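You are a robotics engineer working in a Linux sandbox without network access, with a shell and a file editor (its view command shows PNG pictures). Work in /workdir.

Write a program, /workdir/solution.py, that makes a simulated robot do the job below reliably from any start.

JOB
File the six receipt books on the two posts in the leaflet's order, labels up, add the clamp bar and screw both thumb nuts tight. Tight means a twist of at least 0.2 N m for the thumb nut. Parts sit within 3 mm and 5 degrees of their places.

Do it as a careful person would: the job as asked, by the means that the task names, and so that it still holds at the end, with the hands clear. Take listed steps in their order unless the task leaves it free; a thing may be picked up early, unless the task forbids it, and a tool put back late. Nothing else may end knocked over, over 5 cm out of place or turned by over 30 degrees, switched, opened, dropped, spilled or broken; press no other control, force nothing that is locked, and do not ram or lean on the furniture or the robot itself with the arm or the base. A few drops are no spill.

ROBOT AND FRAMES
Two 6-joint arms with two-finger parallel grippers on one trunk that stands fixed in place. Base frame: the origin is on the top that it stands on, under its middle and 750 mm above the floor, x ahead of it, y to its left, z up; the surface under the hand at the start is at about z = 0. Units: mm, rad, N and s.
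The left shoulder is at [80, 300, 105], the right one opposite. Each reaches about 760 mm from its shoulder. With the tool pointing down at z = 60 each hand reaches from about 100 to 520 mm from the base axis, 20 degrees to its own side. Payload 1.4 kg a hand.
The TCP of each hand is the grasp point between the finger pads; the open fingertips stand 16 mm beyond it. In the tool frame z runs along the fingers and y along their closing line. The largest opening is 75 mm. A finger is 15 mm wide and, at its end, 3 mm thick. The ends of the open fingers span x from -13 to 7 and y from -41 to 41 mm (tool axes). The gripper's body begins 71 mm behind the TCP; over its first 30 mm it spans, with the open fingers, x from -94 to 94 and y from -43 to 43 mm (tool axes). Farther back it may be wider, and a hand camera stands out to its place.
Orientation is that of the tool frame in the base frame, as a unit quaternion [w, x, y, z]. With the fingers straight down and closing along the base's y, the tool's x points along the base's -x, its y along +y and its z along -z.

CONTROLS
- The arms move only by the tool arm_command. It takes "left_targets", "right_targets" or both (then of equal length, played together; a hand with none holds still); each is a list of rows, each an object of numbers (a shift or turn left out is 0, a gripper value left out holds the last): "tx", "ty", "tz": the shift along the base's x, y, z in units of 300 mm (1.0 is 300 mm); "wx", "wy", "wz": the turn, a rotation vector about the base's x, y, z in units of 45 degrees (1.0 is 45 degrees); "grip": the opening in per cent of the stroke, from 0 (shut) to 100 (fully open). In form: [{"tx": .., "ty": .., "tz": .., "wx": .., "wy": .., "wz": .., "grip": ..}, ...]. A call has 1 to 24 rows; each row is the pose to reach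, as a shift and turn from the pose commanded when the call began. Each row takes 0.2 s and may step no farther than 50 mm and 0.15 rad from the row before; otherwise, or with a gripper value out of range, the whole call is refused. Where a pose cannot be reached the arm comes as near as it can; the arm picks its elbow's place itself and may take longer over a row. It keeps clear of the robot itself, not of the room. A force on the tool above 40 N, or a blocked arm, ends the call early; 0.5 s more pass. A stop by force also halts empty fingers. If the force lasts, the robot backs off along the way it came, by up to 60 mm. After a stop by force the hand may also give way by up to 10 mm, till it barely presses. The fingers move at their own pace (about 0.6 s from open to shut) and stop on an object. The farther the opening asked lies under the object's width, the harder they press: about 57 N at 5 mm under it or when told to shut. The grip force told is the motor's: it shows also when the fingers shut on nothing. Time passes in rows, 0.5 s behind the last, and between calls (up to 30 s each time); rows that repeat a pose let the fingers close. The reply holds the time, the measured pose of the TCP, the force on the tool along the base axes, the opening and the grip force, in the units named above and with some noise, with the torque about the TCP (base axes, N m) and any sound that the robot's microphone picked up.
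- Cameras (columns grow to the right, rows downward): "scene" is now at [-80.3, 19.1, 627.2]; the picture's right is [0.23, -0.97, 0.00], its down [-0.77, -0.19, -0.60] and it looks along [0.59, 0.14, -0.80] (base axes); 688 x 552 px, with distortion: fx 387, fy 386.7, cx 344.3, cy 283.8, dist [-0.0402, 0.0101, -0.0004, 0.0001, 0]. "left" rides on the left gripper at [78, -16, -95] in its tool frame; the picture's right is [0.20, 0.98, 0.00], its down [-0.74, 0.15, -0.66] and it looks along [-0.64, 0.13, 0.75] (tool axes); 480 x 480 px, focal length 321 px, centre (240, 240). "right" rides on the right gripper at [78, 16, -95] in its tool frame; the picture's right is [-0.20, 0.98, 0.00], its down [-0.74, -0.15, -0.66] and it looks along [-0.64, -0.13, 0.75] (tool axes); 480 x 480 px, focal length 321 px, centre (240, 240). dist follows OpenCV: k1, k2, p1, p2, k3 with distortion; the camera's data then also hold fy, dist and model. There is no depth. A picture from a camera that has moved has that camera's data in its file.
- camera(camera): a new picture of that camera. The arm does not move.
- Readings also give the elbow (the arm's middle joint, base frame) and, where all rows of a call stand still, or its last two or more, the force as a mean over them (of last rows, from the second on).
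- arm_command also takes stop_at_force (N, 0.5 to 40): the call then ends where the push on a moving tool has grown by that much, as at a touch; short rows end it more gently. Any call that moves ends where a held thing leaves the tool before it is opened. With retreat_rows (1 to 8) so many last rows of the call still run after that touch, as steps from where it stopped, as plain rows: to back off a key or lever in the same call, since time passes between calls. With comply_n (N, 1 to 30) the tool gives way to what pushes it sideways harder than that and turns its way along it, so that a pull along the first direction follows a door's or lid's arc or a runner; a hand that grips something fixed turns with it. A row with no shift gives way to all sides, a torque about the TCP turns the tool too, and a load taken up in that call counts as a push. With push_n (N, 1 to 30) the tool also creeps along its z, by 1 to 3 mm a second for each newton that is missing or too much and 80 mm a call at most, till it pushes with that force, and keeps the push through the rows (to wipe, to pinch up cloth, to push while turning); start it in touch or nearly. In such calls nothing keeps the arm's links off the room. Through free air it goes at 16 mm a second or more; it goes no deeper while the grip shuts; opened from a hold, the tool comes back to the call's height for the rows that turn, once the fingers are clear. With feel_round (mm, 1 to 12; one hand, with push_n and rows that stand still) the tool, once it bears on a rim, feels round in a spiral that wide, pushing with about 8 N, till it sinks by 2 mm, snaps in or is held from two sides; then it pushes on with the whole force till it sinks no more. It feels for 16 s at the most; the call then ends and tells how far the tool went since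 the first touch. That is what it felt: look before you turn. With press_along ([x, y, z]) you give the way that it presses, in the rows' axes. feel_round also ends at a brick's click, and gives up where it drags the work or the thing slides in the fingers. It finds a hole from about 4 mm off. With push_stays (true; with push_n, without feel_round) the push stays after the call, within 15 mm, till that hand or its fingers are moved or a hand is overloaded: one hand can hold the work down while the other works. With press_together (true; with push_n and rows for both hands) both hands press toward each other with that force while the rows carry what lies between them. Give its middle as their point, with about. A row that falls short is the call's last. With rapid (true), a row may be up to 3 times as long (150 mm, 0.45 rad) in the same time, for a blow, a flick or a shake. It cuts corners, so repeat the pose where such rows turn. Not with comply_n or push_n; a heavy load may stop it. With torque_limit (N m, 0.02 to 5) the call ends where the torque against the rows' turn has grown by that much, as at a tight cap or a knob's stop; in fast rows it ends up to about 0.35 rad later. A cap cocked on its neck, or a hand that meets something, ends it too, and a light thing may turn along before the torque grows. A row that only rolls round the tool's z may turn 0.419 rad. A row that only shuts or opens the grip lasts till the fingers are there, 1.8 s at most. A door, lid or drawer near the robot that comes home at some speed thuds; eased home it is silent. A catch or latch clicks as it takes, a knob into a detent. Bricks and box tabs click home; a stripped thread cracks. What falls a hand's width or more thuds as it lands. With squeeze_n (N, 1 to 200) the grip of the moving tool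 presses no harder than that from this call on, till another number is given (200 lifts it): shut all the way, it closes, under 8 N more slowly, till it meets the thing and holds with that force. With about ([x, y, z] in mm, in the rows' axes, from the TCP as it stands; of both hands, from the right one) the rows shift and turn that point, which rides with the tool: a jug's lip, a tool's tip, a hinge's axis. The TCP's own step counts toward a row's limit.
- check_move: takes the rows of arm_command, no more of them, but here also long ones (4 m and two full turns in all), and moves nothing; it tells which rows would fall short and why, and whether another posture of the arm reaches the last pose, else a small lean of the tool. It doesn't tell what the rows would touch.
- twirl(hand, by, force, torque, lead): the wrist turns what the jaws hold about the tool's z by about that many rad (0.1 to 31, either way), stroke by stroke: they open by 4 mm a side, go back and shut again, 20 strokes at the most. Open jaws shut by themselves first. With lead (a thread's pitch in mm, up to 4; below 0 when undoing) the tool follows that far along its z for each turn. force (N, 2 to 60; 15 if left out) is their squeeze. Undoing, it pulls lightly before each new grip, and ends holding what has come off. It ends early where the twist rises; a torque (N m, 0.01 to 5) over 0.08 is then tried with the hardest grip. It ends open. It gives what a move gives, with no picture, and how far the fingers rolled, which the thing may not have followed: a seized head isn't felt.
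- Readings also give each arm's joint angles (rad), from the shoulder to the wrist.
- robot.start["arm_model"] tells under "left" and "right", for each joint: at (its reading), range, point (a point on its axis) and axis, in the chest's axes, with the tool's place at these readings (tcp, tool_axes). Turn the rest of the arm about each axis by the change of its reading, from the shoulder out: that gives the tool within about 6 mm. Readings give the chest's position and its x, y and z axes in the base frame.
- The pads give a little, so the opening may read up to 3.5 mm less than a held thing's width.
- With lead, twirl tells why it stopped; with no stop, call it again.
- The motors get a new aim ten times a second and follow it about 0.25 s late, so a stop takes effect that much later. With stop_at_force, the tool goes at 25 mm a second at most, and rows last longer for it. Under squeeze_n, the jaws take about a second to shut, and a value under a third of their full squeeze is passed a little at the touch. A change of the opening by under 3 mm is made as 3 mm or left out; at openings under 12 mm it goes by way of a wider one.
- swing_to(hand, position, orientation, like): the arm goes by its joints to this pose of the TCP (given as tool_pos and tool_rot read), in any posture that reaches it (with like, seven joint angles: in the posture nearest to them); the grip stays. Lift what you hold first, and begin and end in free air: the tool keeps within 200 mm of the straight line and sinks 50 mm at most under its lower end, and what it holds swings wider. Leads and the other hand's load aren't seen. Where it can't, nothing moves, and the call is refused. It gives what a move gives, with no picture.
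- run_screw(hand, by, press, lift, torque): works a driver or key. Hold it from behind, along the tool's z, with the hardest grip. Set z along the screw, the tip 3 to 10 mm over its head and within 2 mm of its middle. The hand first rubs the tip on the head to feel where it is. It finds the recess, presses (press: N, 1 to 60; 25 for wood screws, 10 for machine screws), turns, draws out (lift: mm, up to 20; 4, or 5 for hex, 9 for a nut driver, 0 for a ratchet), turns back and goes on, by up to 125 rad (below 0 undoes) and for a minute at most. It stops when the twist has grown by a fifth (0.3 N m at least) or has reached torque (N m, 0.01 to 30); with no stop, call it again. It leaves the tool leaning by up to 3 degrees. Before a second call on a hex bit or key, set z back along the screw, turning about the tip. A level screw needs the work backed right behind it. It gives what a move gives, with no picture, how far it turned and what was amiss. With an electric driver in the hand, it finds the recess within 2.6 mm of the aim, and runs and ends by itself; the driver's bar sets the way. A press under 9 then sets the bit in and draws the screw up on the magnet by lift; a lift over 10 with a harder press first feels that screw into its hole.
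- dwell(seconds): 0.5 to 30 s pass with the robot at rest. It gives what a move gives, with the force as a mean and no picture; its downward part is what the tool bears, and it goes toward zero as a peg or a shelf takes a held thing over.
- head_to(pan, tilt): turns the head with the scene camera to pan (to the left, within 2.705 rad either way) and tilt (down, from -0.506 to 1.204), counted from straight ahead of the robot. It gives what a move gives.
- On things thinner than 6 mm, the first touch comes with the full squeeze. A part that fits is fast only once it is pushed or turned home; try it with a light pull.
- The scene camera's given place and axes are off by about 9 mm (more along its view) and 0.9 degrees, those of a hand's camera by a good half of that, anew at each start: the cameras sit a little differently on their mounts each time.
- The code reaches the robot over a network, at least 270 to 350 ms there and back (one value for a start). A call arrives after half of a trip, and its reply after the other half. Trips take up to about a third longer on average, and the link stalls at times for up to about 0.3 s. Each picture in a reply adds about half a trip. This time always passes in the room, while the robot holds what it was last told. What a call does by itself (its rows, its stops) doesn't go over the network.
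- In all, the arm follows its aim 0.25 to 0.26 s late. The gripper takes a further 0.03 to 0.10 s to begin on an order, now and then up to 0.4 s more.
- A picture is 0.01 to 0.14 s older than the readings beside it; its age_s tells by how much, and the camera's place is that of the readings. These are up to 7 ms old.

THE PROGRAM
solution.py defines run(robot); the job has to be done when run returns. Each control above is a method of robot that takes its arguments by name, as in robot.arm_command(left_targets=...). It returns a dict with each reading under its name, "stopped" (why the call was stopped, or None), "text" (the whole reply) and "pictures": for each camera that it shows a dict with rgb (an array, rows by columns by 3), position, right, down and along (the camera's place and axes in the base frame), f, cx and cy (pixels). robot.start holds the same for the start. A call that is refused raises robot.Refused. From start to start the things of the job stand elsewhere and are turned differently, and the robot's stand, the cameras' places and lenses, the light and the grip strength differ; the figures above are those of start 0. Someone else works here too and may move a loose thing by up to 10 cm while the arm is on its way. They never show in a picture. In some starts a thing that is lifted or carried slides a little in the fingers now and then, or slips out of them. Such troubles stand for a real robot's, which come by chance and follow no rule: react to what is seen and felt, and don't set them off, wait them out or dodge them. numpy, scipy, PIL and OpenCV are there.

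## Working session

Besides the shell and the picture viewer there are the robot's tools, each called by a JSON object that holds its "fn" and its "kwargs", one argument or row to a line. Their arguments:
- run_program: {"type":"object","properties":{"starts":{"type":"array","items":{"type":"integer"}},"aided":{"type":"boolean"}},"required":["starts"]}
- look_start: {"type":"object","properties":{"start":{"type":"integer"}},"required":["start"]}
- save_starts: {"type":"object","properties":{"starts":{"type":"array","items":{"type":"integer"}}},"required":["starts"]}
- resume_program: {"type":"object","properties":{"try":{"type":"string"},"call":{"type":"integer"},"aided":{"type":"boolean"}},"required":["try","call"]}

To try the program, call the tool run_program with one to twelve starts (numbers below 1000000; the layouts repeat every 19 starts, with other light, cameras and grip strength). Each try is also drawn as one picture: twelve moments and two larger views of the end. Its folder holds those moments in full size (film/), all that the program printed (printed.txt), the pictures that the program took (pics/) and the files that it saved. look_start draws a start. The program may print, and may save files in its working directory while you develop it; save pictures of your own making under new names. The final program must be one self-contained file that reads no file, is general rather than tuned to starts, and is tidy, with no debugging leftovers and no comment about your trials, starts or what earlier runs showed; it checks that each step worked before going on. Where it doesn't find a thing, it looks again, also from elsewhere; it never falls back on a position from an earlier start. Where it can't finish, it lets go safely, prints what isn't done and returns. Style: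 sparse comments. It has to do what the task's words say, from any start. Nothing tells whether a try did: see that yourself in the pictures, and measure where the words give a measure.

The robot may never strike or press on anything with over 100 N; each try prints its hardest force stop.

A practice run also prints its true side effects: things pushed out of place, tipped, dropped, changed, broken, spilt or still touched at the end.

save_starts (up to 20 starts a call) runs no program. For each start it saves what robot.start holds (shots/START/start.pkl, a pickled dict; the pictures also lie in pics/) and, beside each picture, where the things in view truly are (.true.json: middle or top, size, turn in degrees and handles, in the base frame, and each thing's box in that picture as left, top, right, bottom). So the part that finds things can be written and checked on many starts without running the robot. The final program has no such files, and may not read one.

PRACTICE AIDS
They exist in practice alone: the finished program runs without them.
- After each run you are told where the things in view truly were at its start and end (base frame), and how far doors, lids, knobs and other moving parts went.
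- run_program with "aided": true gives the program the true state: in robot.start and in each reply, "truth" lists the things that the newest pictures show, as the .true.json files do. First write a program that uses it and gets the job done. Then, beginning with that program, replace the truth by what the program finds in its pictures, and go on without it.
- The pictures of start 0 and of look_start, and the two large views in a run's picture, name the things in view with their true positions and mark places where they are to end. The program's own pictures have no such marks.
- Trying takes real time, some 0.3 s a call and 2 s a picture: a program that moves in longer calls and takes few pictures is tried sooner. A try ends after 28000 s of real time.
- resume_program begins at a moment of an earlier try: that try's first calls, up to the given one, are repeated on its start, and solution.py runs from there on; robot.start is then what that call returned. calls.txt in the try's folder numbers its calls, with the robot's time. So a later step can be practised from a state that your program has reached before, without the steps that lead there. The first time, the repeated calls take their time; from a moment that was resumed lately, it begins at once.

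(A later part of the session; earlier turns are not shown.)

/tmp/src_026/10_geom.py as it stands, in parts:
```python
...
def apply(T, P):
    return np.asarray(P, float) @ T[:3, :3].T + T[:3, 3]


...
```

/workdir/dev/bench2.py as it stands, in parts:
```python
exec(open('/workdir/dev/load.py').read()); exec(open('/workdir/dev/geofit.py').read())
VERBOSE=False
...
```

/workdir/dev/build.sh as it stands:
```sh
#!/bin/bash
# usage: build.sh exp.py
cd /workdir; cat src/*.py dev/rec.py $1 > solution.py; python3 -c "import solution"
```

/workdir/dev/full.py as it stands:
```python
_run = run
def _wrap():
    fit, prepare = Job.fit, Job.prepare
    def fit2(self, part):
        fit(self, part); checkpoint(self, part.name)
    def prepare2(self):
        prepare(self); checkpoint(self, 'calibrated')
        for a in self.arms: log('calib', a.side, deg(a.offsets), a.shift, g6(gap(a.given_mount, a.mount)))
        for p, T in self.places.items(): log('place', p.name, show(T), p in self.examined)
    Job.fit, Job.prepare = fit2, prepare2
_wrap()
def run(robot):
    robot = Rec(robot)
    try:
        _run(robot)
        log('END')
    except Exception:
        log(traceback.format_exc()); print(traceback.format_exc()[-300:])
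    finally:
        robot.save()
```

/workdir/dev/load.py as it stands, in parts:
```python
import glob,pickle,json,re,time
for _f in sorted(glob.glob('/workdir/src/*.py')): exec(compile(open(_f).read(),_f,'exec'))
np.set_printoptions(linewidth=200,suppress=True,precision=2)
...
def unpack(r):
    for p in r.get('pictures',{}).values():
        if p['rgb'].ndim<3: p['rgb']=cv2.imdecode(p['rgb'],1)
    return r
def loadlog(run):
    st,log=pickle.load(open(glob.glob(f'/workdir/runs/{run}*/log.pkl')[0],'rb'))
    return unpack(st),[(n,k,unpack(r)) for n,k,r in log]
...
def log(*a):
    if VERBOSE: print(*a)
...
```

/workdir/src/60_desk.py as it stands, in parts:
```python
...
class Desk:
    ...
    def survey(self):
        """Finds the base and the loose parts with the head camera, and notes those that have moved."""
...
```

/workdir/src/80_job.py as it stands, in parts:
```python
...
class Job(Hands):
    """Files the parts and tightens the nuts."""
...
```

```bash
cd /workdir; cat > /tmp/p4.py <<'E'
import sys,os
exec(open('/workdir/dev/load.py').read().replace('/workdir/src',sys.argv[1]))
class FR:
    class Refused(Exception): pass
    def __init__(s,st): s.start=st
    def camera(s,camera): return s.next
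for run in sorted(glob.glob('/workdir/runs/02[256]_*')):
    st,lg=pickle.load(open(run+'/log.pkl','rb')); st=unpack(st); rb=FR(st); job=Job(rb); rb.next=r=unpack(next(r for n,k,r in lg if n=='camera' and k['camera']=='scene')); del lg
    job.park=lambda a:None; job.survey(); out=[]
    for p in [job.base]+job.parts:
        key=p.kind if isinstance(p,Nut) else p.name.split()[0].lower()
        ts=[t for t in r['truth'] if key in t['name'].lower()]
        if p not in job.places: out.append(p.name+' missing'); continue
        d=min([norm(apply(job.places[p],p.middle)[:2]-t['centre'][:2]) for t in ts] or [0])
        if d>28: out.append(f'{p.name} off {d:.0f} {job.places[p][:2,3]}')
    print(os.path.basename(run),out,flush=True)
E
(python3 /tmp/p4.py /workdir/src > /tmp/e0.txt 2>&1 & python3 /tmp/p4.py /tmp/src_026 > /tmp/e1.txt 2>&1; wait); grep -v "\[\]" /tmp/e0.txt; echo; grep -v "\[\]" /tmp/e1.txt; wc -l /tmp/e0.txt
```

```text
022_start121 ['clamp bar missing', 'first thumb nut off 31 [ 538.89 -342.79]', 'second thumb nut off 30 [ 547.2  -269.71]']
025_start201 ['February book off 31 [395.74 375.84]', 'May book off 29 [476.93 360.71]']
025_start207 ['clamp bar off 28 [503.89 393.99]']
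026_start228 ['January book off 31 [ 304.17 -142.23]', 'April book off 31 [ 220.83 -133.19]', 'June book off 33 [ 389.12 -152.68]', 'first thumb nut off 36 [ 470.48 -191.56]']
026_start229 ['June book off 28 [ 438.23 -229.99]', 'clamp bar off 28 [536.45 273.4 ]', 'first thumb nut off 31 [ 448.49 -125.98]', 'second thumb nut off 49 [ 543.74 -320.94]']
026_start235 ['February book off 28 [383.86 188.14]']
026_start239 ['base off 31 [410.14 186.57]', 'February book off 47 [455.03 424.15]', 'March book off 33 [239.09 360.46]', 'May book off 50 [539.84 406.02]', 'clamp bar off 48 [408.67 306.87]', 'first thumb nut off 32 [ 485.66 -181.12]', 'second thumb nut off 29 [489.81 -73.84]']

022_start121 ['clamp bar missing', 'first thumb nut off 31 [ 538.89 -342.79]', 'second thumb nut off 30 [ 547.2  -269.71]']
025_start201 ['February book off 31 [395.74 375.84]', 'May book off 29 [476.93 360.71]', 'clamp bar off 204 [163.3  279.33]']
026_start228 ['January book off 31 [ 304.17 -142.23]', 'April book off 31 [ 220.83 -133.19]', 'June book off 33 [ 389.12 -152.68]', 'first thumb nut off 36 [ 470.48 -191.56]']
026_start229 ['June book off 28 [ 438.23 -229.99]', 'first thumb nut off 31 [ 448.49 -125.98]', 'second thumb nut off 49 [ 543.74 -320.94]']
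026_start235 ['February book off 28 [383.86 188.14]']
026_start239 ['base off 31 [410.14 186.57]', 'February book off 47 [455.03 424.15]', 'March book off 33 [239.09 360.46]', 'May book off 50 [539.84 406.02]', 'clamp bar off 41 [395.51 299.74]', 'first thumb nut off 32 [ 485.66 -181.12]', 'second thumb nut off 29 [489.81 -73.84]']
28 /tmp/e0.txt
```

```bash
cd /workdir; dev/build.sh dev/full.py; cp -r src /tmp/src_027
```

```text
(no output)
```

{"fn": "run_program", "kwargs": {
  "starts": [247,249,250,251,253,254,256,258,262,263,264,265],
  "aided": true
}}

```text
start 247: the program ran to its end; ended at 1402 s after 566 calls; force stops 0; side effects: none; picture: runs/027_start247/film.png
truly, at the start (base frame, mm): post file base middle [280.0, 114.0, 51.0], turned -8.0 degrees; january receipt book middle [274.0, -149.0, 14.0], turned -95.0 degrees; february receipt book middle [367.0, 340.0, 14.0], turned -94.0 degrees; march receipt book middle [175.0, 306.0, 14.0], turned 102.0 degrees; april receipt book middle [190.0, -138.0, 14.0], turned -98.0 degrees; may receipt book middle [283.0, 343.0, 14.0], turned -89.0 degrees; june receipt book middle [357.0, -159.0, 14.0], turned -99.0 degrees; clamp bar middle [452.0, 255.0, 17.0], turned -69.0 degrees; thumb nut middle [337.0, -266.0, 10.0], turned -176.0 degrees; thumb nut middle [435.0, -197.0, 16.0], turned -151.0 degrees; left receipt board middle [301.0, 343.0, 4.0], turned -92.0 degrees; ballpoint pen middle [271.0, -320.0, 4.0], turned -172.0 degrees; right receipt board middle [292.0, -151.0, 4.0], turned -97.0 degrees; tape roll middle [655.0, 385.0, 24.0], turned 180.0 degrees; file cover middle [519.0, -591.0, 44.0], turned to -0.0 degrees (shut 0.0, open 178.0); lever arch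 file middle [520.0, -590.0, 23.0], turned 138.0 degrees
truly, at the end (base frame, mm): post file base middle [280.0, 114.0, 51.0], turned -8.0 degrees; january receipt book middle [280.0, 112.0, 22.0], turned -9.0 degrees; february receipt book middle [280.0, 112.0, 33.0], turned -9.0 degrees; march receipt book middle [280.0, 112.0, 45.0], turned -9.0 degrees; april receipt book middle [280.0, 112.0, 57.0], turned -9.0 degrees; may receipt book middle [280.0, 112.0, 69.0], turned -9.0 degrees; june receipt book middle [279.0, 112.0, 81.0], turned -8.0 degrees; clamp bar middle [283.0, 128.0, 97.0], turned -9.0 degrees; thumb nut middle [322.0, 122.0, 99.0], turned -158.0 degrees; thumb nut middle [242.0, 134.0, 99.0], turned 126.0 degrees; ballpoint pen middle [271.0, -320.0, 4.0], turned -172.0 degrees; left receipt board middle [301.0, 343.0, 4.0], turned -92.0 degrees; file cover middle [426.0, -666.0, 119.0], turned to -0.0 degrees (shut 0.0, open 178.0); lever arch file middle [425.0, -665.0, 83.0], turned -144.0 degrees; file cover middle [519.0, -591.0, 44.0], turned to -0.0 degrees (shut 0.0, open 178.0); right receipt board middle [292.0, -151.0, 4.0], turned -97.0 degrees
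truly, parts that move: file cover turns from 0 (shut) to 178 (open) degrees: -0 at the start, -0 to -0 on the way, -0 at the end; file cover turns from 0 (shut) to 178 (open) degrees: -0 at the start, -0 to -0 on the way, -0 at the end; file cover turns from 0 (shut) to 178 (open) degrees: -0 at the start, -0 to -0 on the way, -0 at the end

start 249: the program ran to its end; ended at 1576 s after 618 calls; force stops 0; side effects: none; picture: runs/027_start249/film.png
truly, at the start (base frame, mm): post file base middle [354.0, 143.0, 51.0], turned 164.0 degrees; january receipt book middle [327.0, -161.0, 14.0], turned -93.0 degrees; february receipt book middle [361.0, 340.0, 14.0], turned -89.0 degrees; march receipt book middle [167.0, 286.0, 14.0], turned 104.0 degrees; april receipt book middle [242.0, -153.0, 14.0], turned -96.0 degrees; may receipt book middle [277.0, 336.0, 14.0], turned -84.0 degrees; june receipt book middle [408.0, -262.0, 14.0], turned -92.0 degrees; clamp bar middle [455.0, 309.0, 16.0], turned 79.0 degrees; thumb nut middle [467.0, -75.0, 16.0], turned 42.0 degrees; thumb nut middle [468.0, -224.0, 16.0], turned 162.0 degrees; left receipt board middle [296.0, 337.0, 4.0], turned -87.0 degrees; ballpoint pen middle [271.0, -320.0, 4.0], turned -172.0 degrees; right receipt board middle [344.0, -162.0, 4.0], turned -95.0 degrees; tape roll middle [655.0, 385.0, 24.0], turned 180.0 degrees; file cover middle [519.0, -591.0, 44.0], turned to -0.0 degrees (shut 0.0, open 178.0); lever arch file middle [520.0, -590.0, 23.0], turned 138.0 degrees
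truly, at the end (base frame, mm): post file base middle [354.0, 143.0, 51.0], turned 164.0 degrees; january receipt book middle [355.0, 145.0, 22.0], turned 163.0 degrees; february receipt book middle [355.0, 145.0, 33.0], turned 163.0 degrees; march receipt book middle [355.0, 145.0, 45.0], turned 163.0 degrees; april receipt book middle [354.0, 145.0, 57.0], turned 164.0 degrees; may receipt book middle [355.0, 145.0, 69.0], turned 164.0 degrees; june receipt book middle [355.0, 145.0, 81.0], turned 163.0 degrees; clamp bar middle [350.0, 130.0, 97.0], turned -17.0 degrees; thumb nut middle [388.0, 118.0, 99.0], turned -60.0 degrees; thumb nut middle [312.0, 141.0, 99.0], turned -44.0 degrees; ballpoint pen middle [271.0, -320.0, 4.0], turned -172.0 degrees; left receipt board middle [296.0, 337.0, 4.0], turned -87.0 degrees; file cover middle [426.0, -666.0, 119.0], turned to -0.0 degrees (shut 0.0, open 178.0); lever arch file middle [425.0, -665.0, 83.0], turned -144.0 degrees; file cover middle [519.0, -591.0, 44.0], turned to -0.0 degrees (shut 0.0, open 178.0); lever arch file middle [520.0, -590.0, 23.0], turned 138.0 degrees
truly, parts that move: file cover turns from 0 (shut) to 178 (open) degrees: -0 at the start, -0 to -0 on the way, -0 at the end; file cover turns from 0 (shut) to 178 (open) degrees: -0 at the start, -0 to -0 on the way, -0 at the end; file cover turns from 0 (shut) to 178 (open) degrees: -0 at the start, -0 to -0 on the way, -0 at the end

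start 250: the program ran to its end; ended at 1569 s after 640 calls; force stops 0; side effects: none; picture: runs/027_start250/film.png
truly, at the start (base frame, mm): post file base middle [363.0, 140.0, 51.0], turned 160.0 degrees; january receipt book middle [308.0, -179.0, 14.0], turned -86.0 degrees; february receipt book middle [378.0, 361.0, 14.0], turned -94.0 degrees; march receipt book middle [179.0, 276.0, 14.0], turned 107.0 degrees; april receipt book middle [223.0, -182.0, 14.0], turned -89.0 degrees; may receipt book middle [294.0, 364.0, 14.0], turned -89.0 degrees; june receipt book middle [391.0, -177.0, 14.0], turned -90.0 degrees; clamp bar middle [442.0, 358.0, 18.0], turned -92.0 degrees; thumb nut middle [448.0, -118.0, 16.0], turned 85.0 degrees; thumb nut middle [468.0, -273.0, 16.0], turned -93.0 degrees; left receipt board middle [312.0, 363.0, 4.0], turned -92.0 degrees; ballpoint pen middle [271.0, -320.0, 4.0], turned -172.0 degrees; right receipt board middle [325.0, -179.0, 4.0], turned -88.0 degrees; tape roll middle [655.0, 385.0, 24.0], turned 180.0 degrees; file cover middle [519.0, -591.0, 44.0], turned to -0.0 degrees (shut 0.0, open 178.0); receipt file leaflet middle [675.0, 107.0, 133.0], turned -91.0 degrees
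truly, at the end (base frame, mm): post file base middle [363.0, 141.0, 51.0], turned 160.0 degrees; january receipt book middle [364.0, 142.0, 22.0], turned 160.0 degrees; february receipt book middle [364.0, 142.0, 34.0], turned 160.0 degrees; march receipt book middle [364.0, 143.0, 46.0], turned 160.0 degrees; april receipt book middle [364.0, 142.0, 58.0], turned 160.0 degrees; may receipt book middle [364.0, 142.0, 70.0], turned 160.0 degrees; june receipt book middle [364.0, 142.0, 82.0], turned 160.0 degrees; clamp bar middle [359.0, 128.0, 99.0], turned 159.0 degrees; thumb nut middle [396.0, 114.0, 100.0], turned -110.0 degrees; thumb nut middle [321.0, 141.0, 100.0], turned 23.0 degrees; ballpoint pen middle [271.0, -320.0, 4.0], turned -172.0 degrees; left receipt board middle [312.0, 363.0, 4.0], turned -92.0 degrees; file cover middle [426.0, -666.0, 119.0], turned to -0.0 degrees (shut 0.0, open 178.0); lever arch file middle [425.0, -665.0, 83.0], turned -144.0 degrees; right receipt board middle [325.0, -179.0, 4.0], turned -88.0 degrees; file cover middle [519.0, -591.0, 44.0], turned to -0.0 degrees (shut 0.0, open 178.0)
truly, parts that move: file cover turns from 0 (shut) to 178 (open) degrees: -0 at the start, -0 to -0 on the way, -0 at the end; file cover turns from 0 (shut) to 178 (open) degrees: -0 at the start, -0 to -0 on the way, -0 at the end; file cover turns from 0 (shut) to 178 (open) degrees: -0 at the start, -0 to -0 on the way, -0 at the end

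start 251: the program ran to its end; ended at 1503 s after 582 calls; force stops 0; side effects: none; picture: runs/027_start251/film.png
truly, at the start (base frame, mm): post file base middle [333.0, -30.0, 51.0], turned -112.0 degrees; january receipt book middle [307.0, -274.0, 14.0], turned -90.0 degrees; february receipt book middle [362.0, 253.0, 14.0], turned -96.0 degrees; march receipt book middle [169.0, 231.0, 14.0], turned 93.0 degrees; april receipt book middle [222.0, -271.0, 14.0], turned -93.0 degrees; may receipt book middle [278.0, 259.0, 14.0], turned -91.0 degrees; june receipt book middle [390.0, -277.0, 14.0], turned -94.0 degrees; clamp bar middle [457.0, 264.0, 17.0], turned 40.0 degrees; thumb nut middle [462.0, -172.0, 11.0], turned 173.0 degrees; thumb nut middle [457.0, -267.0, 16.0], turned -175.0 degrees; right receipt board middle [324.0, -274.0, 4.0], turned -92.0 degrees; left receipt board middle [296.0, 258.0, 4.0], turned -94.0 degrees; ballpoint pen middle [271.0, -420.0, 4.0], turned -172.0 degrees; tape roll middle [655.0, 285.0, 24.0], turned 180.0 degrees; receipt file leaflet middle [645.0, 8.0, 133.0], turned -88.0 degrees; label packet middle [795.0, -320.0, 2.0], turned -166.0 degrees
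truly, at the end (base frame, mm): post file base middle [333.0, -30.0, 51.0], turned -112.0 degrees; january receipt book middle [332.0, -29.0, 22.0], turned -113.0 degrees; february receipt book middle [331.0, -29.0, 33.0], turned -112.0 degrees; march receipt book middle [331.0, -29.0, 45.0], turned -112.0 degrees; april receipt book middle [332.0, -29.0, 57.0], turned -112.0 degrees; may receipt book middle [331.0, -29.0, 69.0], turned -112.0 degrees; june receipt book middle [331.0, -30.0, 81.0], turned -112.0 degrees; clamp bar middle [347.0, -36.0, 97.0], turned -112.0 degrees; thumb nut middle [331.0, -73.0, 99.0], turned -51.0 degrees; thumb nut middle [362.0, 1.0, 99.0], turned 177.0 degrees; ballpoint pen middle [271.0, -420.0, 4.0], turned -172.0 degrees; left receipt board middle [296.0, 258.0, 4.0], turned -94.0 degrees; right receipt board middle [324.0, -274.0, 4.0], turned -92.0 degrees; file cover middle [426.0, -766.0, 119.0], turned to -0.0 degrees (shut 0.0, open 178.0); lever arch file middle [425.0, -765.0, 83.0], turned -144.0 degrees; file cover middle [519.0, -691.0, 44.0], turned to -0.0 degrees (shut 0.0, open 178.0)
truly, parts that move: file cover turns from 0 (shut) to 178 (open) degrees: -0 at the start, -0 to -0 on the way, -0 at the end; file cover turns from 0 (shut) to 178 (open) degrees: -0 at the start, -0 to -0 on the way, -0 at the end; file cover turns from 0 (shut) to 178 (open) degrees: -0 at the start, -0 to -0 on the way, -0 at the end

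start 253: the program ran to its end; ended at 1564 s after 607 calls; force stops 0; side effects: none; picture: runs/027_start253/film.png
truly, at the start (base frame, mm): post file base middle [448.0, -25.0, 51.0], turned 19.0 degrees; january receipt book middle [339.0, -310.0, 14.0], turned -79.0 degrees; february receipt book middle [416.0, 187.0, 14.0], turned -94.0 degrees; march receipt book middle [256.0, 232.0, 14.0], turned 92.0 degrees; april receipt book middle [256.0, -324.0, 14.0], turned -82.0 degrees; may receipt book middle [332.0, 190.0, 14.0], turned -89.0 degrees; june receipt book middle [421.0, -297.0, 14.0], turned -83.0 degrees; clamp bar middle [481.0, 184.0, 18.0], turned -92.0 degrees; thumb nut middle [511.0, -276.0, 11.0], turned -3.0 degrees; thumb nut middle [515.0, -241.0, 8.0], turned 155.0 degrees; right receipt board middle [357.0, -307.0, 4.0], turned -81.0 degrees; left receipt board middle [351.0, 189.0, 4.0], turned -92.0 degrees; ballpoint pen middle [321.0, -470.0, 4.0], turned -172.0 degrees; tape roll middle [705.0, 235.0, 24.0], turned 180.0 degrees; receipt file leaflet middle [690.0, -38.0, 133.0], turned -91.0 degrees
truly, at the end (base frame, mm): post file base middle [447.0, -25.0, 51.0], turned 19.0 degrees; january receipt book middle [448.0, -27.0, 22.0], turned 19.0 degrees; february receipt book middle [448.0, -27.0, 33.0], turned 18.0 degrees; march receipt book middle [449.0, -27.0, 45.0], turned 18.0 degrees; april receipt book middle [448.0, -27.0, 57.0], turned 19.0 degrees; may receipt book middle [449.0, -27.0, 69.0], turned 19.0 degrees; june receipt book middle [448.0, -28.0, 81.0], turned 19.0 degrees; clamp bar middle [444.0, -12.0, 97.0], turned 19.0 degrees; thumb nut middle [481.0, 1.0, 99.0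], turned 141.0 degrees; thumb nut middle [405.0, -25.0, 99.0], turned 104.0 degrees; ballpoint pen middle [321.0, -470.0, 4.0], turned -172.0 degrees; right receipt board middle [358.0, -307.0, 4.0], turned -81.0 degrees; left receipt board middle [351.0, 189.0, 4.0], turned -92.0 degrees; visitor chair middle [90.0, -416.0, -359.0], turned 90.0 degrees
truly, parts that move: file cover turns from 0 (shut) to 178 (open) degrees: -0 at the start, -0 to -0 on the way, -0 at the end

start 254: the program ran to its end; ended at 1450 s after 585 calls; force stops 0; side effects: none; picture: runs/027_start254/film.png
truly, at the start (base frame, mm): post file base middle [438.0, -21.0, 51.0], turned 176.0 degrees; january receipt book middle [362.0, -282.0, 14.0], turned -94.0 degrees; february receipt book middle [411.0, 181.0, 14.0], turned -113.0 degrees; march receipt book middle [254.0, 242.0, 14.0], turned -110.0 degrees; april receipt book middle [277.0, -272.0, 14.0], turned -97.0 degrees; may receipt book middle [332.0, 211.0, 14.0], turned -108.0 degrees; june receipt book middle [444.0, -291.0, 14.0], turned -98.0 degrees; clamp bar middle [513.0, 130.0, 8.0], turned -109.0 degrees; thumb nut middle [511.0, -263.0, 16.0], turned -96.0 degrees; thumb nut middle [503.0, -332.0, 16.0], turned -96.0 degrees; right receipt board middle [379.0, -284.0, 4.0], turned -96.0 degrees; left receipt board middle [349.0, 205.0, 4.0], turned -111.0 degrees; ballpoint pen middle [321.0, -470.0, 4.0], turned -172.0 degrees; tape roll middle [705.0, 235.0, 24.0], turned 180.0 degrees; receipt file leaflet middle [740.0, -45.0, 133.0], turned -90.0 degrees
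truly, at the end (base frame, mm): post file base middle [437.0, -21.0, 51.0], turned 175.0 degrees; january receipt book middle [438.0, -19.0, 22.0], turned 175.0 degrees; february receipt book middle [438.0, -19.0, 33.0], turned 176.0 degrees; march receipt book middle [438.0, -19.0, 45.0], turned 175.0 degrees; april receipt book middle [437.0, -19.0, 57.0], turned 175.0 degrees; may receipt book middle [438.0, -19.0, 69.0], turned 175.0 degrees; june receipt book middle [437.0, -19.0, 81.0], turned 176.0 degrees; clamp bar middle [435.0, -35.0, 97.0], turned 175.0 degrees; thumb nut middle [396.0, -32.0, 99.0], turned 109.0 degrees; thumb nut middle [476.0, -38.0, 99.0], turned -175.0 degrees; ballpoint pen middle [321.0, -470.0, 4.0], turned -172.0 degrees; right receipt board middle [379.0, -284.0, 4.0], turned -96.0 degrees; left receipt board middle [349.0, 205.0, 4.0], turned -111.0 degrees; visitor chair middle [90.0, -416.0, -359.0], turned 90.0 degrees
truly, parts that move: file cover turns from 0 (shut) to 178 (open) degrees: -0 at the start, -0 to -0 on the way, -0 at the end

start 256: the program ran to its end; ended at 1430 s after 544 calls; force stops 0; side effects: none; picture: runs/027_start256/film.png
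truly, at the start (base frame, mm): post file base middle [318.0, 107.0, 51.0], turned -3.0 degrees; january receipt book middle [310.0, -156.0, 14.0], turned -79.0 degrees; february receipt book middle [355.0, 367.0, 14.0], turned 101.0 degrees; march receipt book middle [160.0, 254.0, 14.0], turned -88.0 degrees; april receipt book middle [226.0, -169.0, 14.0], turned -82.0 degrees; may receipt book middle [237.0, 317.0, 14.0], turned 95.0 degrees; june receipt book middle [392.0, -144.0, 14.0], turned -83.0 degrees; clamp bar middle [440.0, 350.0, 18.0], turned -90.0 degrees; thumb nut middle [445.0, -275.0, 8.0], turned 33.0 degrees; thumb nut middle [463.0, -97.0, 16.0], turned 84.0 degrees; left receipt board middle [310.0, 350.0, 4.0], turned -90.0 degrees; ballpoint pen middle [271.0, -320.0, 4.0], turned -172.0 degrees; right receipt board middle [327.0, -154.0, 4.0], turned -81.0 degrees; tape roll middle [655.0, 385.0, 24.0], turned 180.0 degrees; receipt file leaflet middle [633.0, 108.0, 133.0], turned -88.0 degrees; file cover middle [519.0, -591.0, 44.0], turned to -0.0 degrees (shut 0.0, open 178.0)
truly, at the end (base frame, mm): post file base middle [318.0, 107.0, 51.0], turned -3.0 degrees; january receipt book middle [318.0, 105.0, 22.0], turned -3.0 degrees; february receipt book middle [317.0, 105.0, 33.0], turned -3.0 degrees; march receipt book middle [318.0, 105.0, 45.0], turned -3.0 degrees; april receipt book middle [317.0, 105.0, 57.0], turned -3.0 degrees; may receipt book middle [317.0, 105.0, 69.0], turned -3.0 degrees; june receipt book middle [318.0, 105.0, 81.0], turned -3.0 degrees; clamp bar middle [319.0, 121.0, 97.0], turned 177.0 degrees; thumb nut middle [358.0, 119.0, 99.0], turned -136.0 degrees; thumb nut middle [278.0, 123.0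, 99.0], turned -28.0 degrees; ballpoint pen middle [271.0, -320.0, 4.0], turned -172.0 degrees; left receipt board middle [310.0, 350.0, 4.0], turned -90.0 degrees; file cover middle [426.0, -666.0, 119.0], turned to -0.0 degrees (shut 0.0, open 178.0); lever arch file middle [425.0, -665.0, 83.0], turned -144.0 degrees; file cover middle [519.0, -591.0, 44.0], turned to -0.0 degrees (shut 0.0, open 178.0); lever arch file middle [520.0, -590.0, 23.0], turned 138.0 degrees
truly, parts that move: file cover turns from 0 (shut) to 178 (open) degrees: -0 at the start, -0 to -0 on the way, -0 at the end; file cover turns from 0 (shut) to 178 (open) degrees: -0 at the start, -0 to -0 on the way, -0 at the end; file cover turns from 0 (shut) to 178 (open) degrees: -0 at the start, -0 to -0 on the way, -0 at the end

start 258: the program ran to its end; ended at 1458 s after 569 calls; force stops 0; side effects: none; picture: runs/027_start258/film.png
truly, at the start (base frame, mm): post file base middle [383.0, 172.0, 51.0], turned -91.0 degrees; january receipt book middle [309.0, -111.0, 14.0], turned -89.0 degrees; february receipt book middle [414.0, 401.0, 14.0], turned -89.0 degrees; march receipt book middle [211.0, 343.0, 14.0], turned 178.0 degrees; april receipt book middle [224.0, -110.0, 14.0], turned -92.0 degrees; may receipt book middle [495.0, 384.0, 14.0], turned -92.0 degrees; june receipt book middle [392.0, -112.0, 14.0], turned -93.0 degrees; clamp bar middle [371.0, 278.0, 8.0], turned -1.0 degrees; thumb nut middle [455.0, -189.0, 16.0], turned 88.0 degrees; thumb nut middle [463.0, -85.0, 16.0], turned 103.0 degrees; ballpoint pen middle [321.0, -270.0, 4.0], turned -172.0 degrees; left receipt board middle [348.0, 398.0, 4.0], turned -87.0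 degrees; right receipt board middle [327.0, -112.0, 4.0], turned -91.0 degrees; file cover middle [569.0, -541.0, 44.0], turned to -0.0 degrees (shut 0.0, open 178.0); lever arch file middle [570.0, -540.0, 23.0], turned 138.0 degrees; file cover middle [476.0, -616.0, 119.0], turned to -0.0 degrees (shut 0.0, open 178.0)
truly, at the end (base frame, mm): post file base middle [383.0, 172.0, 51.0], turned -91.0 degrees; january receipt book middle [381.0, 171.0, 22.0], turned -91.0 degrees; february receipt book middle [381.0, 171.0, 33.0], turned -91.0 degrees; march receipt book middle [381.0, 172.0, 45.0], turned -91.0 degrees; april receipt book middle [381.0, 171.0, 57.0], turned -91.0 degrees; may receipt book middle [380.0, 172.0, 69.0], turned -91.0 degrees; june receipt book middle [381.0, 171.0, 81.0], turned -91.0 degrees; clamp bar middle [397.0, 171.0, 97.0], turned 89.0 degrees; thumb nut middle [398.0, 211.0, 99.0], turned 62.0 degrees; thumb nut middle [396.0, 131.0, 99.0], turned -40.0 degrees; left receipt board middle [348.0, 398.0, 4.0], turned -87.0 degrees; ballpoint pen middle [321.0, -270.0, 4.0], turned -172.0 degrees; file cover middle [476.0, -616.0, 119.0], turned to -0.0 degrees (shut 0.0, open 178.0); lever arch file middle [475.0, -615.0, 83.0], turned -144.0 degrees; file cover middle [569.0, -541.0, 44.0], turned to -0.0 degrees (shut 0.0, open 178.0); lever arch file middle [570.0, -540.0, 23.0], turned 138.0 degrees
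truly, parts that move: file cover turns from 0 (shut) to 178 (open) degrees: -0 at the start, -0 to -0 on the way, -0 at the end; file cover turns from 0 (shut) to 178 (open) degrees: -0 at the start, -0 to -0 on the way, -0 at the end; file cover turns from 0 (shut) to 178 (open) degrees: -0 at the start, -0 to -0 on the way, -0 at the end

start 262: the program ran to its end; ended at 1742 s after 707 calls; force stops 0; side effects: none; picture: runs/027_start262/film.png
truly, at the start (base frame, mm): post file base middle [398.0, 194.0, 51.0], turned -161.0 degrees; january receipt book middle [291.0, -131.0, 14.0], turned -90.0 degrees; february receipt book middle [444.0, 412.0, 14.0], turned -91.0 degrees; march receipt book middle [224.0, 340.0, 14.0], turned -1.0 degrees; april receipt book middle [206.0, -128.0, 14.0], turned -93.0 degrees; may receipt book middle [360.0, 410.0, 14.0], turned -86.0 degrees; june receipt book middle [386.0, -85.0, 14.0], turned 101.0 degrees; clamp bar middle [508.0, 413.0, 18.0], turned -89.0 degrees; thumb nut middle [464.0, -172.0, 11.0], turned 30.0 degrees; thumb nut middle [519.0, -223.0, 8.0], turned 118.0 degrees; ballpoint pen middle [321.0, -270.0, 4.0], turned -172.0 degrees; left receipt board middle [378.0, 411.0, 4.0], turned -89.0 degrees; right receipt board middle [309.0, -132.0, 4.0], turned -92.0 degrees; file cover middle [569.0, -541.0, 44.0], turned to -0.0 degrees (shut 0.0, open 178.0); lever arch file middle [570.0, -540.0, 23.0], turned 138.0 degrees; file cover middle [476.0, -616.0, 119.0], turned to -0.0 degrees (shut 0.0, open 178.0)
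truly, at the end (base frame, mm): post file base middle [398.0, 194.0, 51.0], turned -161.0 degrees; january receipt book middle [398.0, 196.0, 22.0], turned -162.0 degrees; february receipt book middle [398.0, 196.0, 33.0], turned -162.0 degrees; march receipt book middle [398.0, 196.0, 45.0], turned -161.0 degrees; april receipt book middle [398.0, 197.0, 57.0], turned -161.0 degrees; may receipt book middle [398.0, 197.0, 69.0], turned -162.0 degrees; june receipt book middle [397.0, 197.0, 81.0], turned -162.0 degrees; clamp bar middle [402.0, 181.0, 97.0], turned -162.0 degrees; thumb nut middle [365.0, 168.0, 99.0], turned -38.0 degrees; thumb nut middle [440.0, 193.0, 99.0], turned 20.0 degrees; left receipt board middle [378.0, 411.0, 4.0], turned -89.0 degrees; ballpoint pen middle [321.0, -270.0, 4.0], turned -172.0 degrees; file cover middle [476.0, -616.0, 119.0], turned to -0.0 degrees (shut 0.0, open 178.0); lever arch file middle [475.0, -615.0, 83.0], turned -144.0 degrees; right receipt board middle [309.0, -132.0, 4.0], turned -92.0 degrees; file cover middle [569.0, -541.0, 44.0], turned to -0.0 degrees (shut 0.0, open 178.0)
truly, parts that move: file cover turns from 0 (shut) to 178 (open) degrees: -0 at the start, -0 to -0 on the way, -0 at the end; file cover turns from 0 (shut) to 178 (open) degrees: -0 at the start, -0 to -0 on the way, -0 at the end; file cover turns from 0 (shut) to 178 (open) degrees: -0 at the start, -0 to -0 on the way, -0 at the end

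start 263: the program ran to its end; ended at 1462 s after 579 calls; force stops 0; side effects: none; picture: runs/027_start263/film.png
truly, at the start (base frame, mm): post file base middle [362.0, -75.0, 51.0], turned -73.0 degrees; january receipt book middle [343.0, -320.0, 14.0], turned -88.0 degrees; february receipt book middle [429.0, 198.0, 14.0], turned -86.0 degrees; march receipt book middle [199.0, 257.0, 13.0], turned -61.0 degrees; april receipt book middle [258.0, -320.0, 14.0], turned -91.0 degrees; may receipt book middle [346.0, 190.0, 14.0], turned -81.0 degrees; june receipt book middle [426.0, -320.0, 14.0], turned -92.0 degrees; clamp bar middle [524.0, 151.0, 16.0], turned -95.0 degrees; thumb nut middle [518.0, -252.0, 9.0], turned -15.0 degrees; thumb nut middle [421.0, -427.0, 11.0], turned 173.0 degrees; right receipt board middle [360.0, -320.0, 4.0], turned -90.0 degrees; left receipt board middle [364.0, 192.0, 4.0], turned -84.0 degrees; ballpoint pen middle [321.0, -470.0, 4.0], turned -172.0 degrees; tape roll middle [705.0, 235.0, 24.0], turned 180.0 degrees; receipt file leaflet middle [740.0, -45.0, 133.0], turned -90.0 degrees
truly, at the end (base frame, mm): post file base middle [362.0, -75.0, 51.0], turned -73.0 degrees; january receipt book middle [360.0, -76.0, 22.0], turned -73.0 degrees; february receipt book middle [361.0, -76.0, 33.0], turned -73.0 degrees; march receipt book middle [360.0, -75.0, 45.0], turned -74.0 degrees; april receipt book middle [361.0, -76.0, 57.0], turned -73.0 degrees; may receipt book middle [361.0, -76.0, 69.0], turned -74.0 degrees; june receipt book middle [360.0, -75.0, 81.0], turned -73.0 degrees; clamp bar middle [376.0, -72.0, 97.0], turned -74.0 degrees; thumb nut middle [364.0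, -33.0, 99.0], turned -103.0 degrees; thumb nut middle [387.0, -110.0, 99.0], turned 121.0 degrees; ballpoint pen middle [321.0, -470.0, 4.0], turned -172.0 degrees; right receipt board middle [360.0, -320.0, 4.0], turned -90.0 degrees; left receipt board middle [364.0, 192.0, 4.0], turned -84.0 degrees; visitor chair middle [90.0, -416.0, -359.0], turned 90.0 degrees
truly, parts that move: file cover turns from 0 (shut) to 178 (open) degrees: -0 at the start, -0 to -0 on the way, -0 at the end; file cover turns from 0 (shut) to 178 (open) degrees: -0 at the start, -0 to -0 on the way, -0 at the end; file cover turns from 0 (shut) to 178 (open) degrees: -0 at the start, -0 to -0 on the way, -0 at the end

start 264: the program ran to its end; ended at 1596 s after 639 calls; force stops 0; side effects: none; picture: runs/027_start264/film.png
truly, at the start (base frame, mm): post file base middle [366.0, 180.0, 51.0], turned -162.0 degrees; january receipt book middle [343.0, -120.0, 14.0], turned -88.0 degrees; february receipt book middle [416.0, 384.0, 14.0], turned -97.0 degrees; march receipt book middle [243.0, 350.0, 14.0], turned -93.0 degrees; april receipt book middle [258.0, -120.0, 14.0], turned -91.0 degrees; may receipt book middle [333.0, 392.0, 14.0], turned -92.0 degrees; june receipt book middle [435.0, -179.0, 14.0], turned 102.0 degrees; clamp bar middle [480.0, 378.0, 18.0], turned -95.0 degrees; thumb nut middle [523.0, -78.0, 12.0], turned -94.0 degrees; thumb nut middle [482.0, -12.0, 9.0], turned -9.0 degrees; ballpoint pen middle [321.0, -270.0, 4.0], turned -172.0 degrees; left receipt board middle [351.0, 391.0, 4.0], turned -95.0 degrees; right receipt board middle [360.0, -120.0, 4.0], turned -90.0 degrees; file cover middle [569.0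, -541.0, 44.0], turned to -0.0 degrees (shut 0.0, open 178.0); lever arch file middle [570.0, -540.0, 23.0], turned 138.0 degrees; file cover middle [476.0, -616.0, 119.0], turned to -0.0 degrees (shut 0.0, open 178.0)
truly, at the end (base frame, mm): post file base middle [366.0, 180.0, 51.0], turned -162.0 degrees; january receipt book middle [366.0, 182.0, 22.0], turned -162.0 degrees; february receipt book middle [366.0, 182.0, 33.0], turned -162.0 degrees; march receipt book middle [366.0, 182.0, 45.0], turned -162.0 degrees; april receipt book middle [366.0, 182.0, 57.0], turned -162.0 degrees; may receipt book middle [366.0, 182.0, 69.0], turned -162.0 degrees; june receipt book middle [366.0, 182.0, 81.0], turned -163.0 degrees; clamp bar middle [370.0, 166.0, 97.0], turned -163.0 degrees; thumb nut middle [332.0, 154.0, 99.0], turned 111.0 degrees; thumb nut middle [408.0, 179.0, 99.0], turned -71.0 degrees; left receipt board middle [351.0, 391.0, 4.0], turned -95.0 degrees; ballpoint pen middle [321.0, -270.0, 4.0], turned -172.0 degrees; file cover middle [476.0, -616.0, 119.0], turned to -0.0 degrees (shut 0.0, open 178.0); lever arch file middle [475.0, -615.0, 83.0], turned -144.0 degrees; file cover middle [569.0, -541.0, 44.0], turned to -0.0 degrees (shut 0.0, open 178.0); lever arch file middle [570.0, -540.0, 23.0], turned 138.0 degrees
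truly, parts that move: file cover turns from 0 (shut) to 178 (open) degrees: -0 at the start, -0 to -0 on the way, -0 at the end; file cover turns from 0 (shut) to 178 (open) degrees: -0 at the start, -0 to -0 on the way, -0 at the end; file cover turns from 0 (shut) to 178 (open) degrees: -0 at the start, -0 to -0 on the way, -0 at the end

start 265: the program ran to its end; ended at 1585 s after 622 calls; force stops 0; side effects: none; picture: runs/027_start265/film.png
truly, at the start (base frame, mm): post file base middle [409.0, 187.0, 51.0], turned 160.0 degrees; january receipt book middle [308.0, -117.0, 14.0], turned -91.0 degrees; february receipt book middle [455.0, 401.0, 14.0], turned -101.0 degrees; march receipt book middle [249.0, 451.0, 14.0], turned -43.0 degrees; april receipt book middle [224.0, -112.0, 14.0], turned -94.0 degrees; may receipt book middle [372.0, 415.0, 14.0], turned -96.0 degrees; june receipt book middle [448.0, -120.0, 14.0], turned 42.0 degrees; clamp bar middle [518.0, 391.0, 18.0], turned -99.0 degrees; thumb nut middle [516.0, -223.0, 8.0], turned -32.0 degrees; thumb nut middle [479.0, -11.0, 8.0], turned -130.0 degrees; ballpoint pen middle [321.0, -270.0, 4.0], turned -172.0 degrees; left receipt board middle [390.0, 412.0, 4.0], turned -99.0 degrees; right receipt board middle [326.0, -118.0, 4.0], turned -93.0 degrees; file cover middle [569.0, -541.0, 44.0], turned to -0.0 degrees (shut 0.0, open 178.0); lever arch file middle [570.0, -540.0, 23.0], turned 138.0 degrees; file cover middle [476.0, -616.0, 119.0], turned to -0.0 degrees (shut 0.0, open 178.0)
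truly, at the end (base frame, mm): post file base middle [409.0, 187.0, 51.0], turned 159.0 degrees; january receipt book middle [411.0, 189.0, 22.0], turned 159.0 degrees; february receipt book middle [411.0, 188.0, 33.0], turned 159.0 degrees; march receipt book middle [411.0, 189.0, 45.0], turned 160.0 degrees; april receipt book middle [411.0, 189.0, 57.0], turned 160.0 degrees; may receipt book middle [411.0, 189.0, 69.0], turned 159.0 degrees; june receipt book middle [411.0, 189.0, 81.0], turned 159.0 degrees; clamp bar middle [404.0, 173.0, 97.0], turned 159.0 degrees; thumb nut middle [367.0, 188.0, 99.0], turned 70.0 degrees; thumb nut middle [442.0, 160.0, 99.0], turned 104.0 degrees; left receipt board middle [390.0, 412.0, 4.0], turned -99.0 degrees; ballpoint pen middle [321.0, -270.0, 4.0], turned -172.0 degrees; file cover middle [476.0, -616.0, 119.0], turned to -0.0 degrees (shut 0.0, open 178.0); lever arch file middle [475.0, -615.0, 83.0], turned -144.0 degrees; right receipt board middle [326.0, -118.0, 4.0], turned -93.0 degrees; file cover middle [569.0, -541.0, 44.0], turned to -0.0 degrees (shut 0.0, open 178.0)
truly, parts that move: file cover turns from 0 (shut) to 178 (open) degrees: -0 at the start, -0 to -0 on the way, -0 at the end; file cover turns from 0 (shut) to 178 (open) degrees: -0 at the start, -0 to -0 on the way, -0 at the end; file cover turns from 0 (shut) to 178 (open) degrees: -0 at the start, -0 to -0 on the way, -0 at the end
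```

```bash
cd /workdir; ls runs | tail -14; for d in runs/027_*; do echo == $d; grep -c FAILED $d/debug.txt; tail -3 $d/printed.txt; done
```

```text
026_start244
026_start246
027_start247
027_start249
027_start250
027_start251
027_start253
027_start254
027_start256
027_start258
027_start262
027_start263
027_start264
027_start265
== runs/027_start247
0
== runs/027_start249
0
== runs/027_start250
3
== runs/027_start251
2
== runs/027_start253
1
== runs/027_start254
0
== runs/027_start256
0
== runs/027_start258
1
== runs/027_start262
2
== runs/027_start263
3
== runs/027_start264
1
== runs/027_start265
1
```

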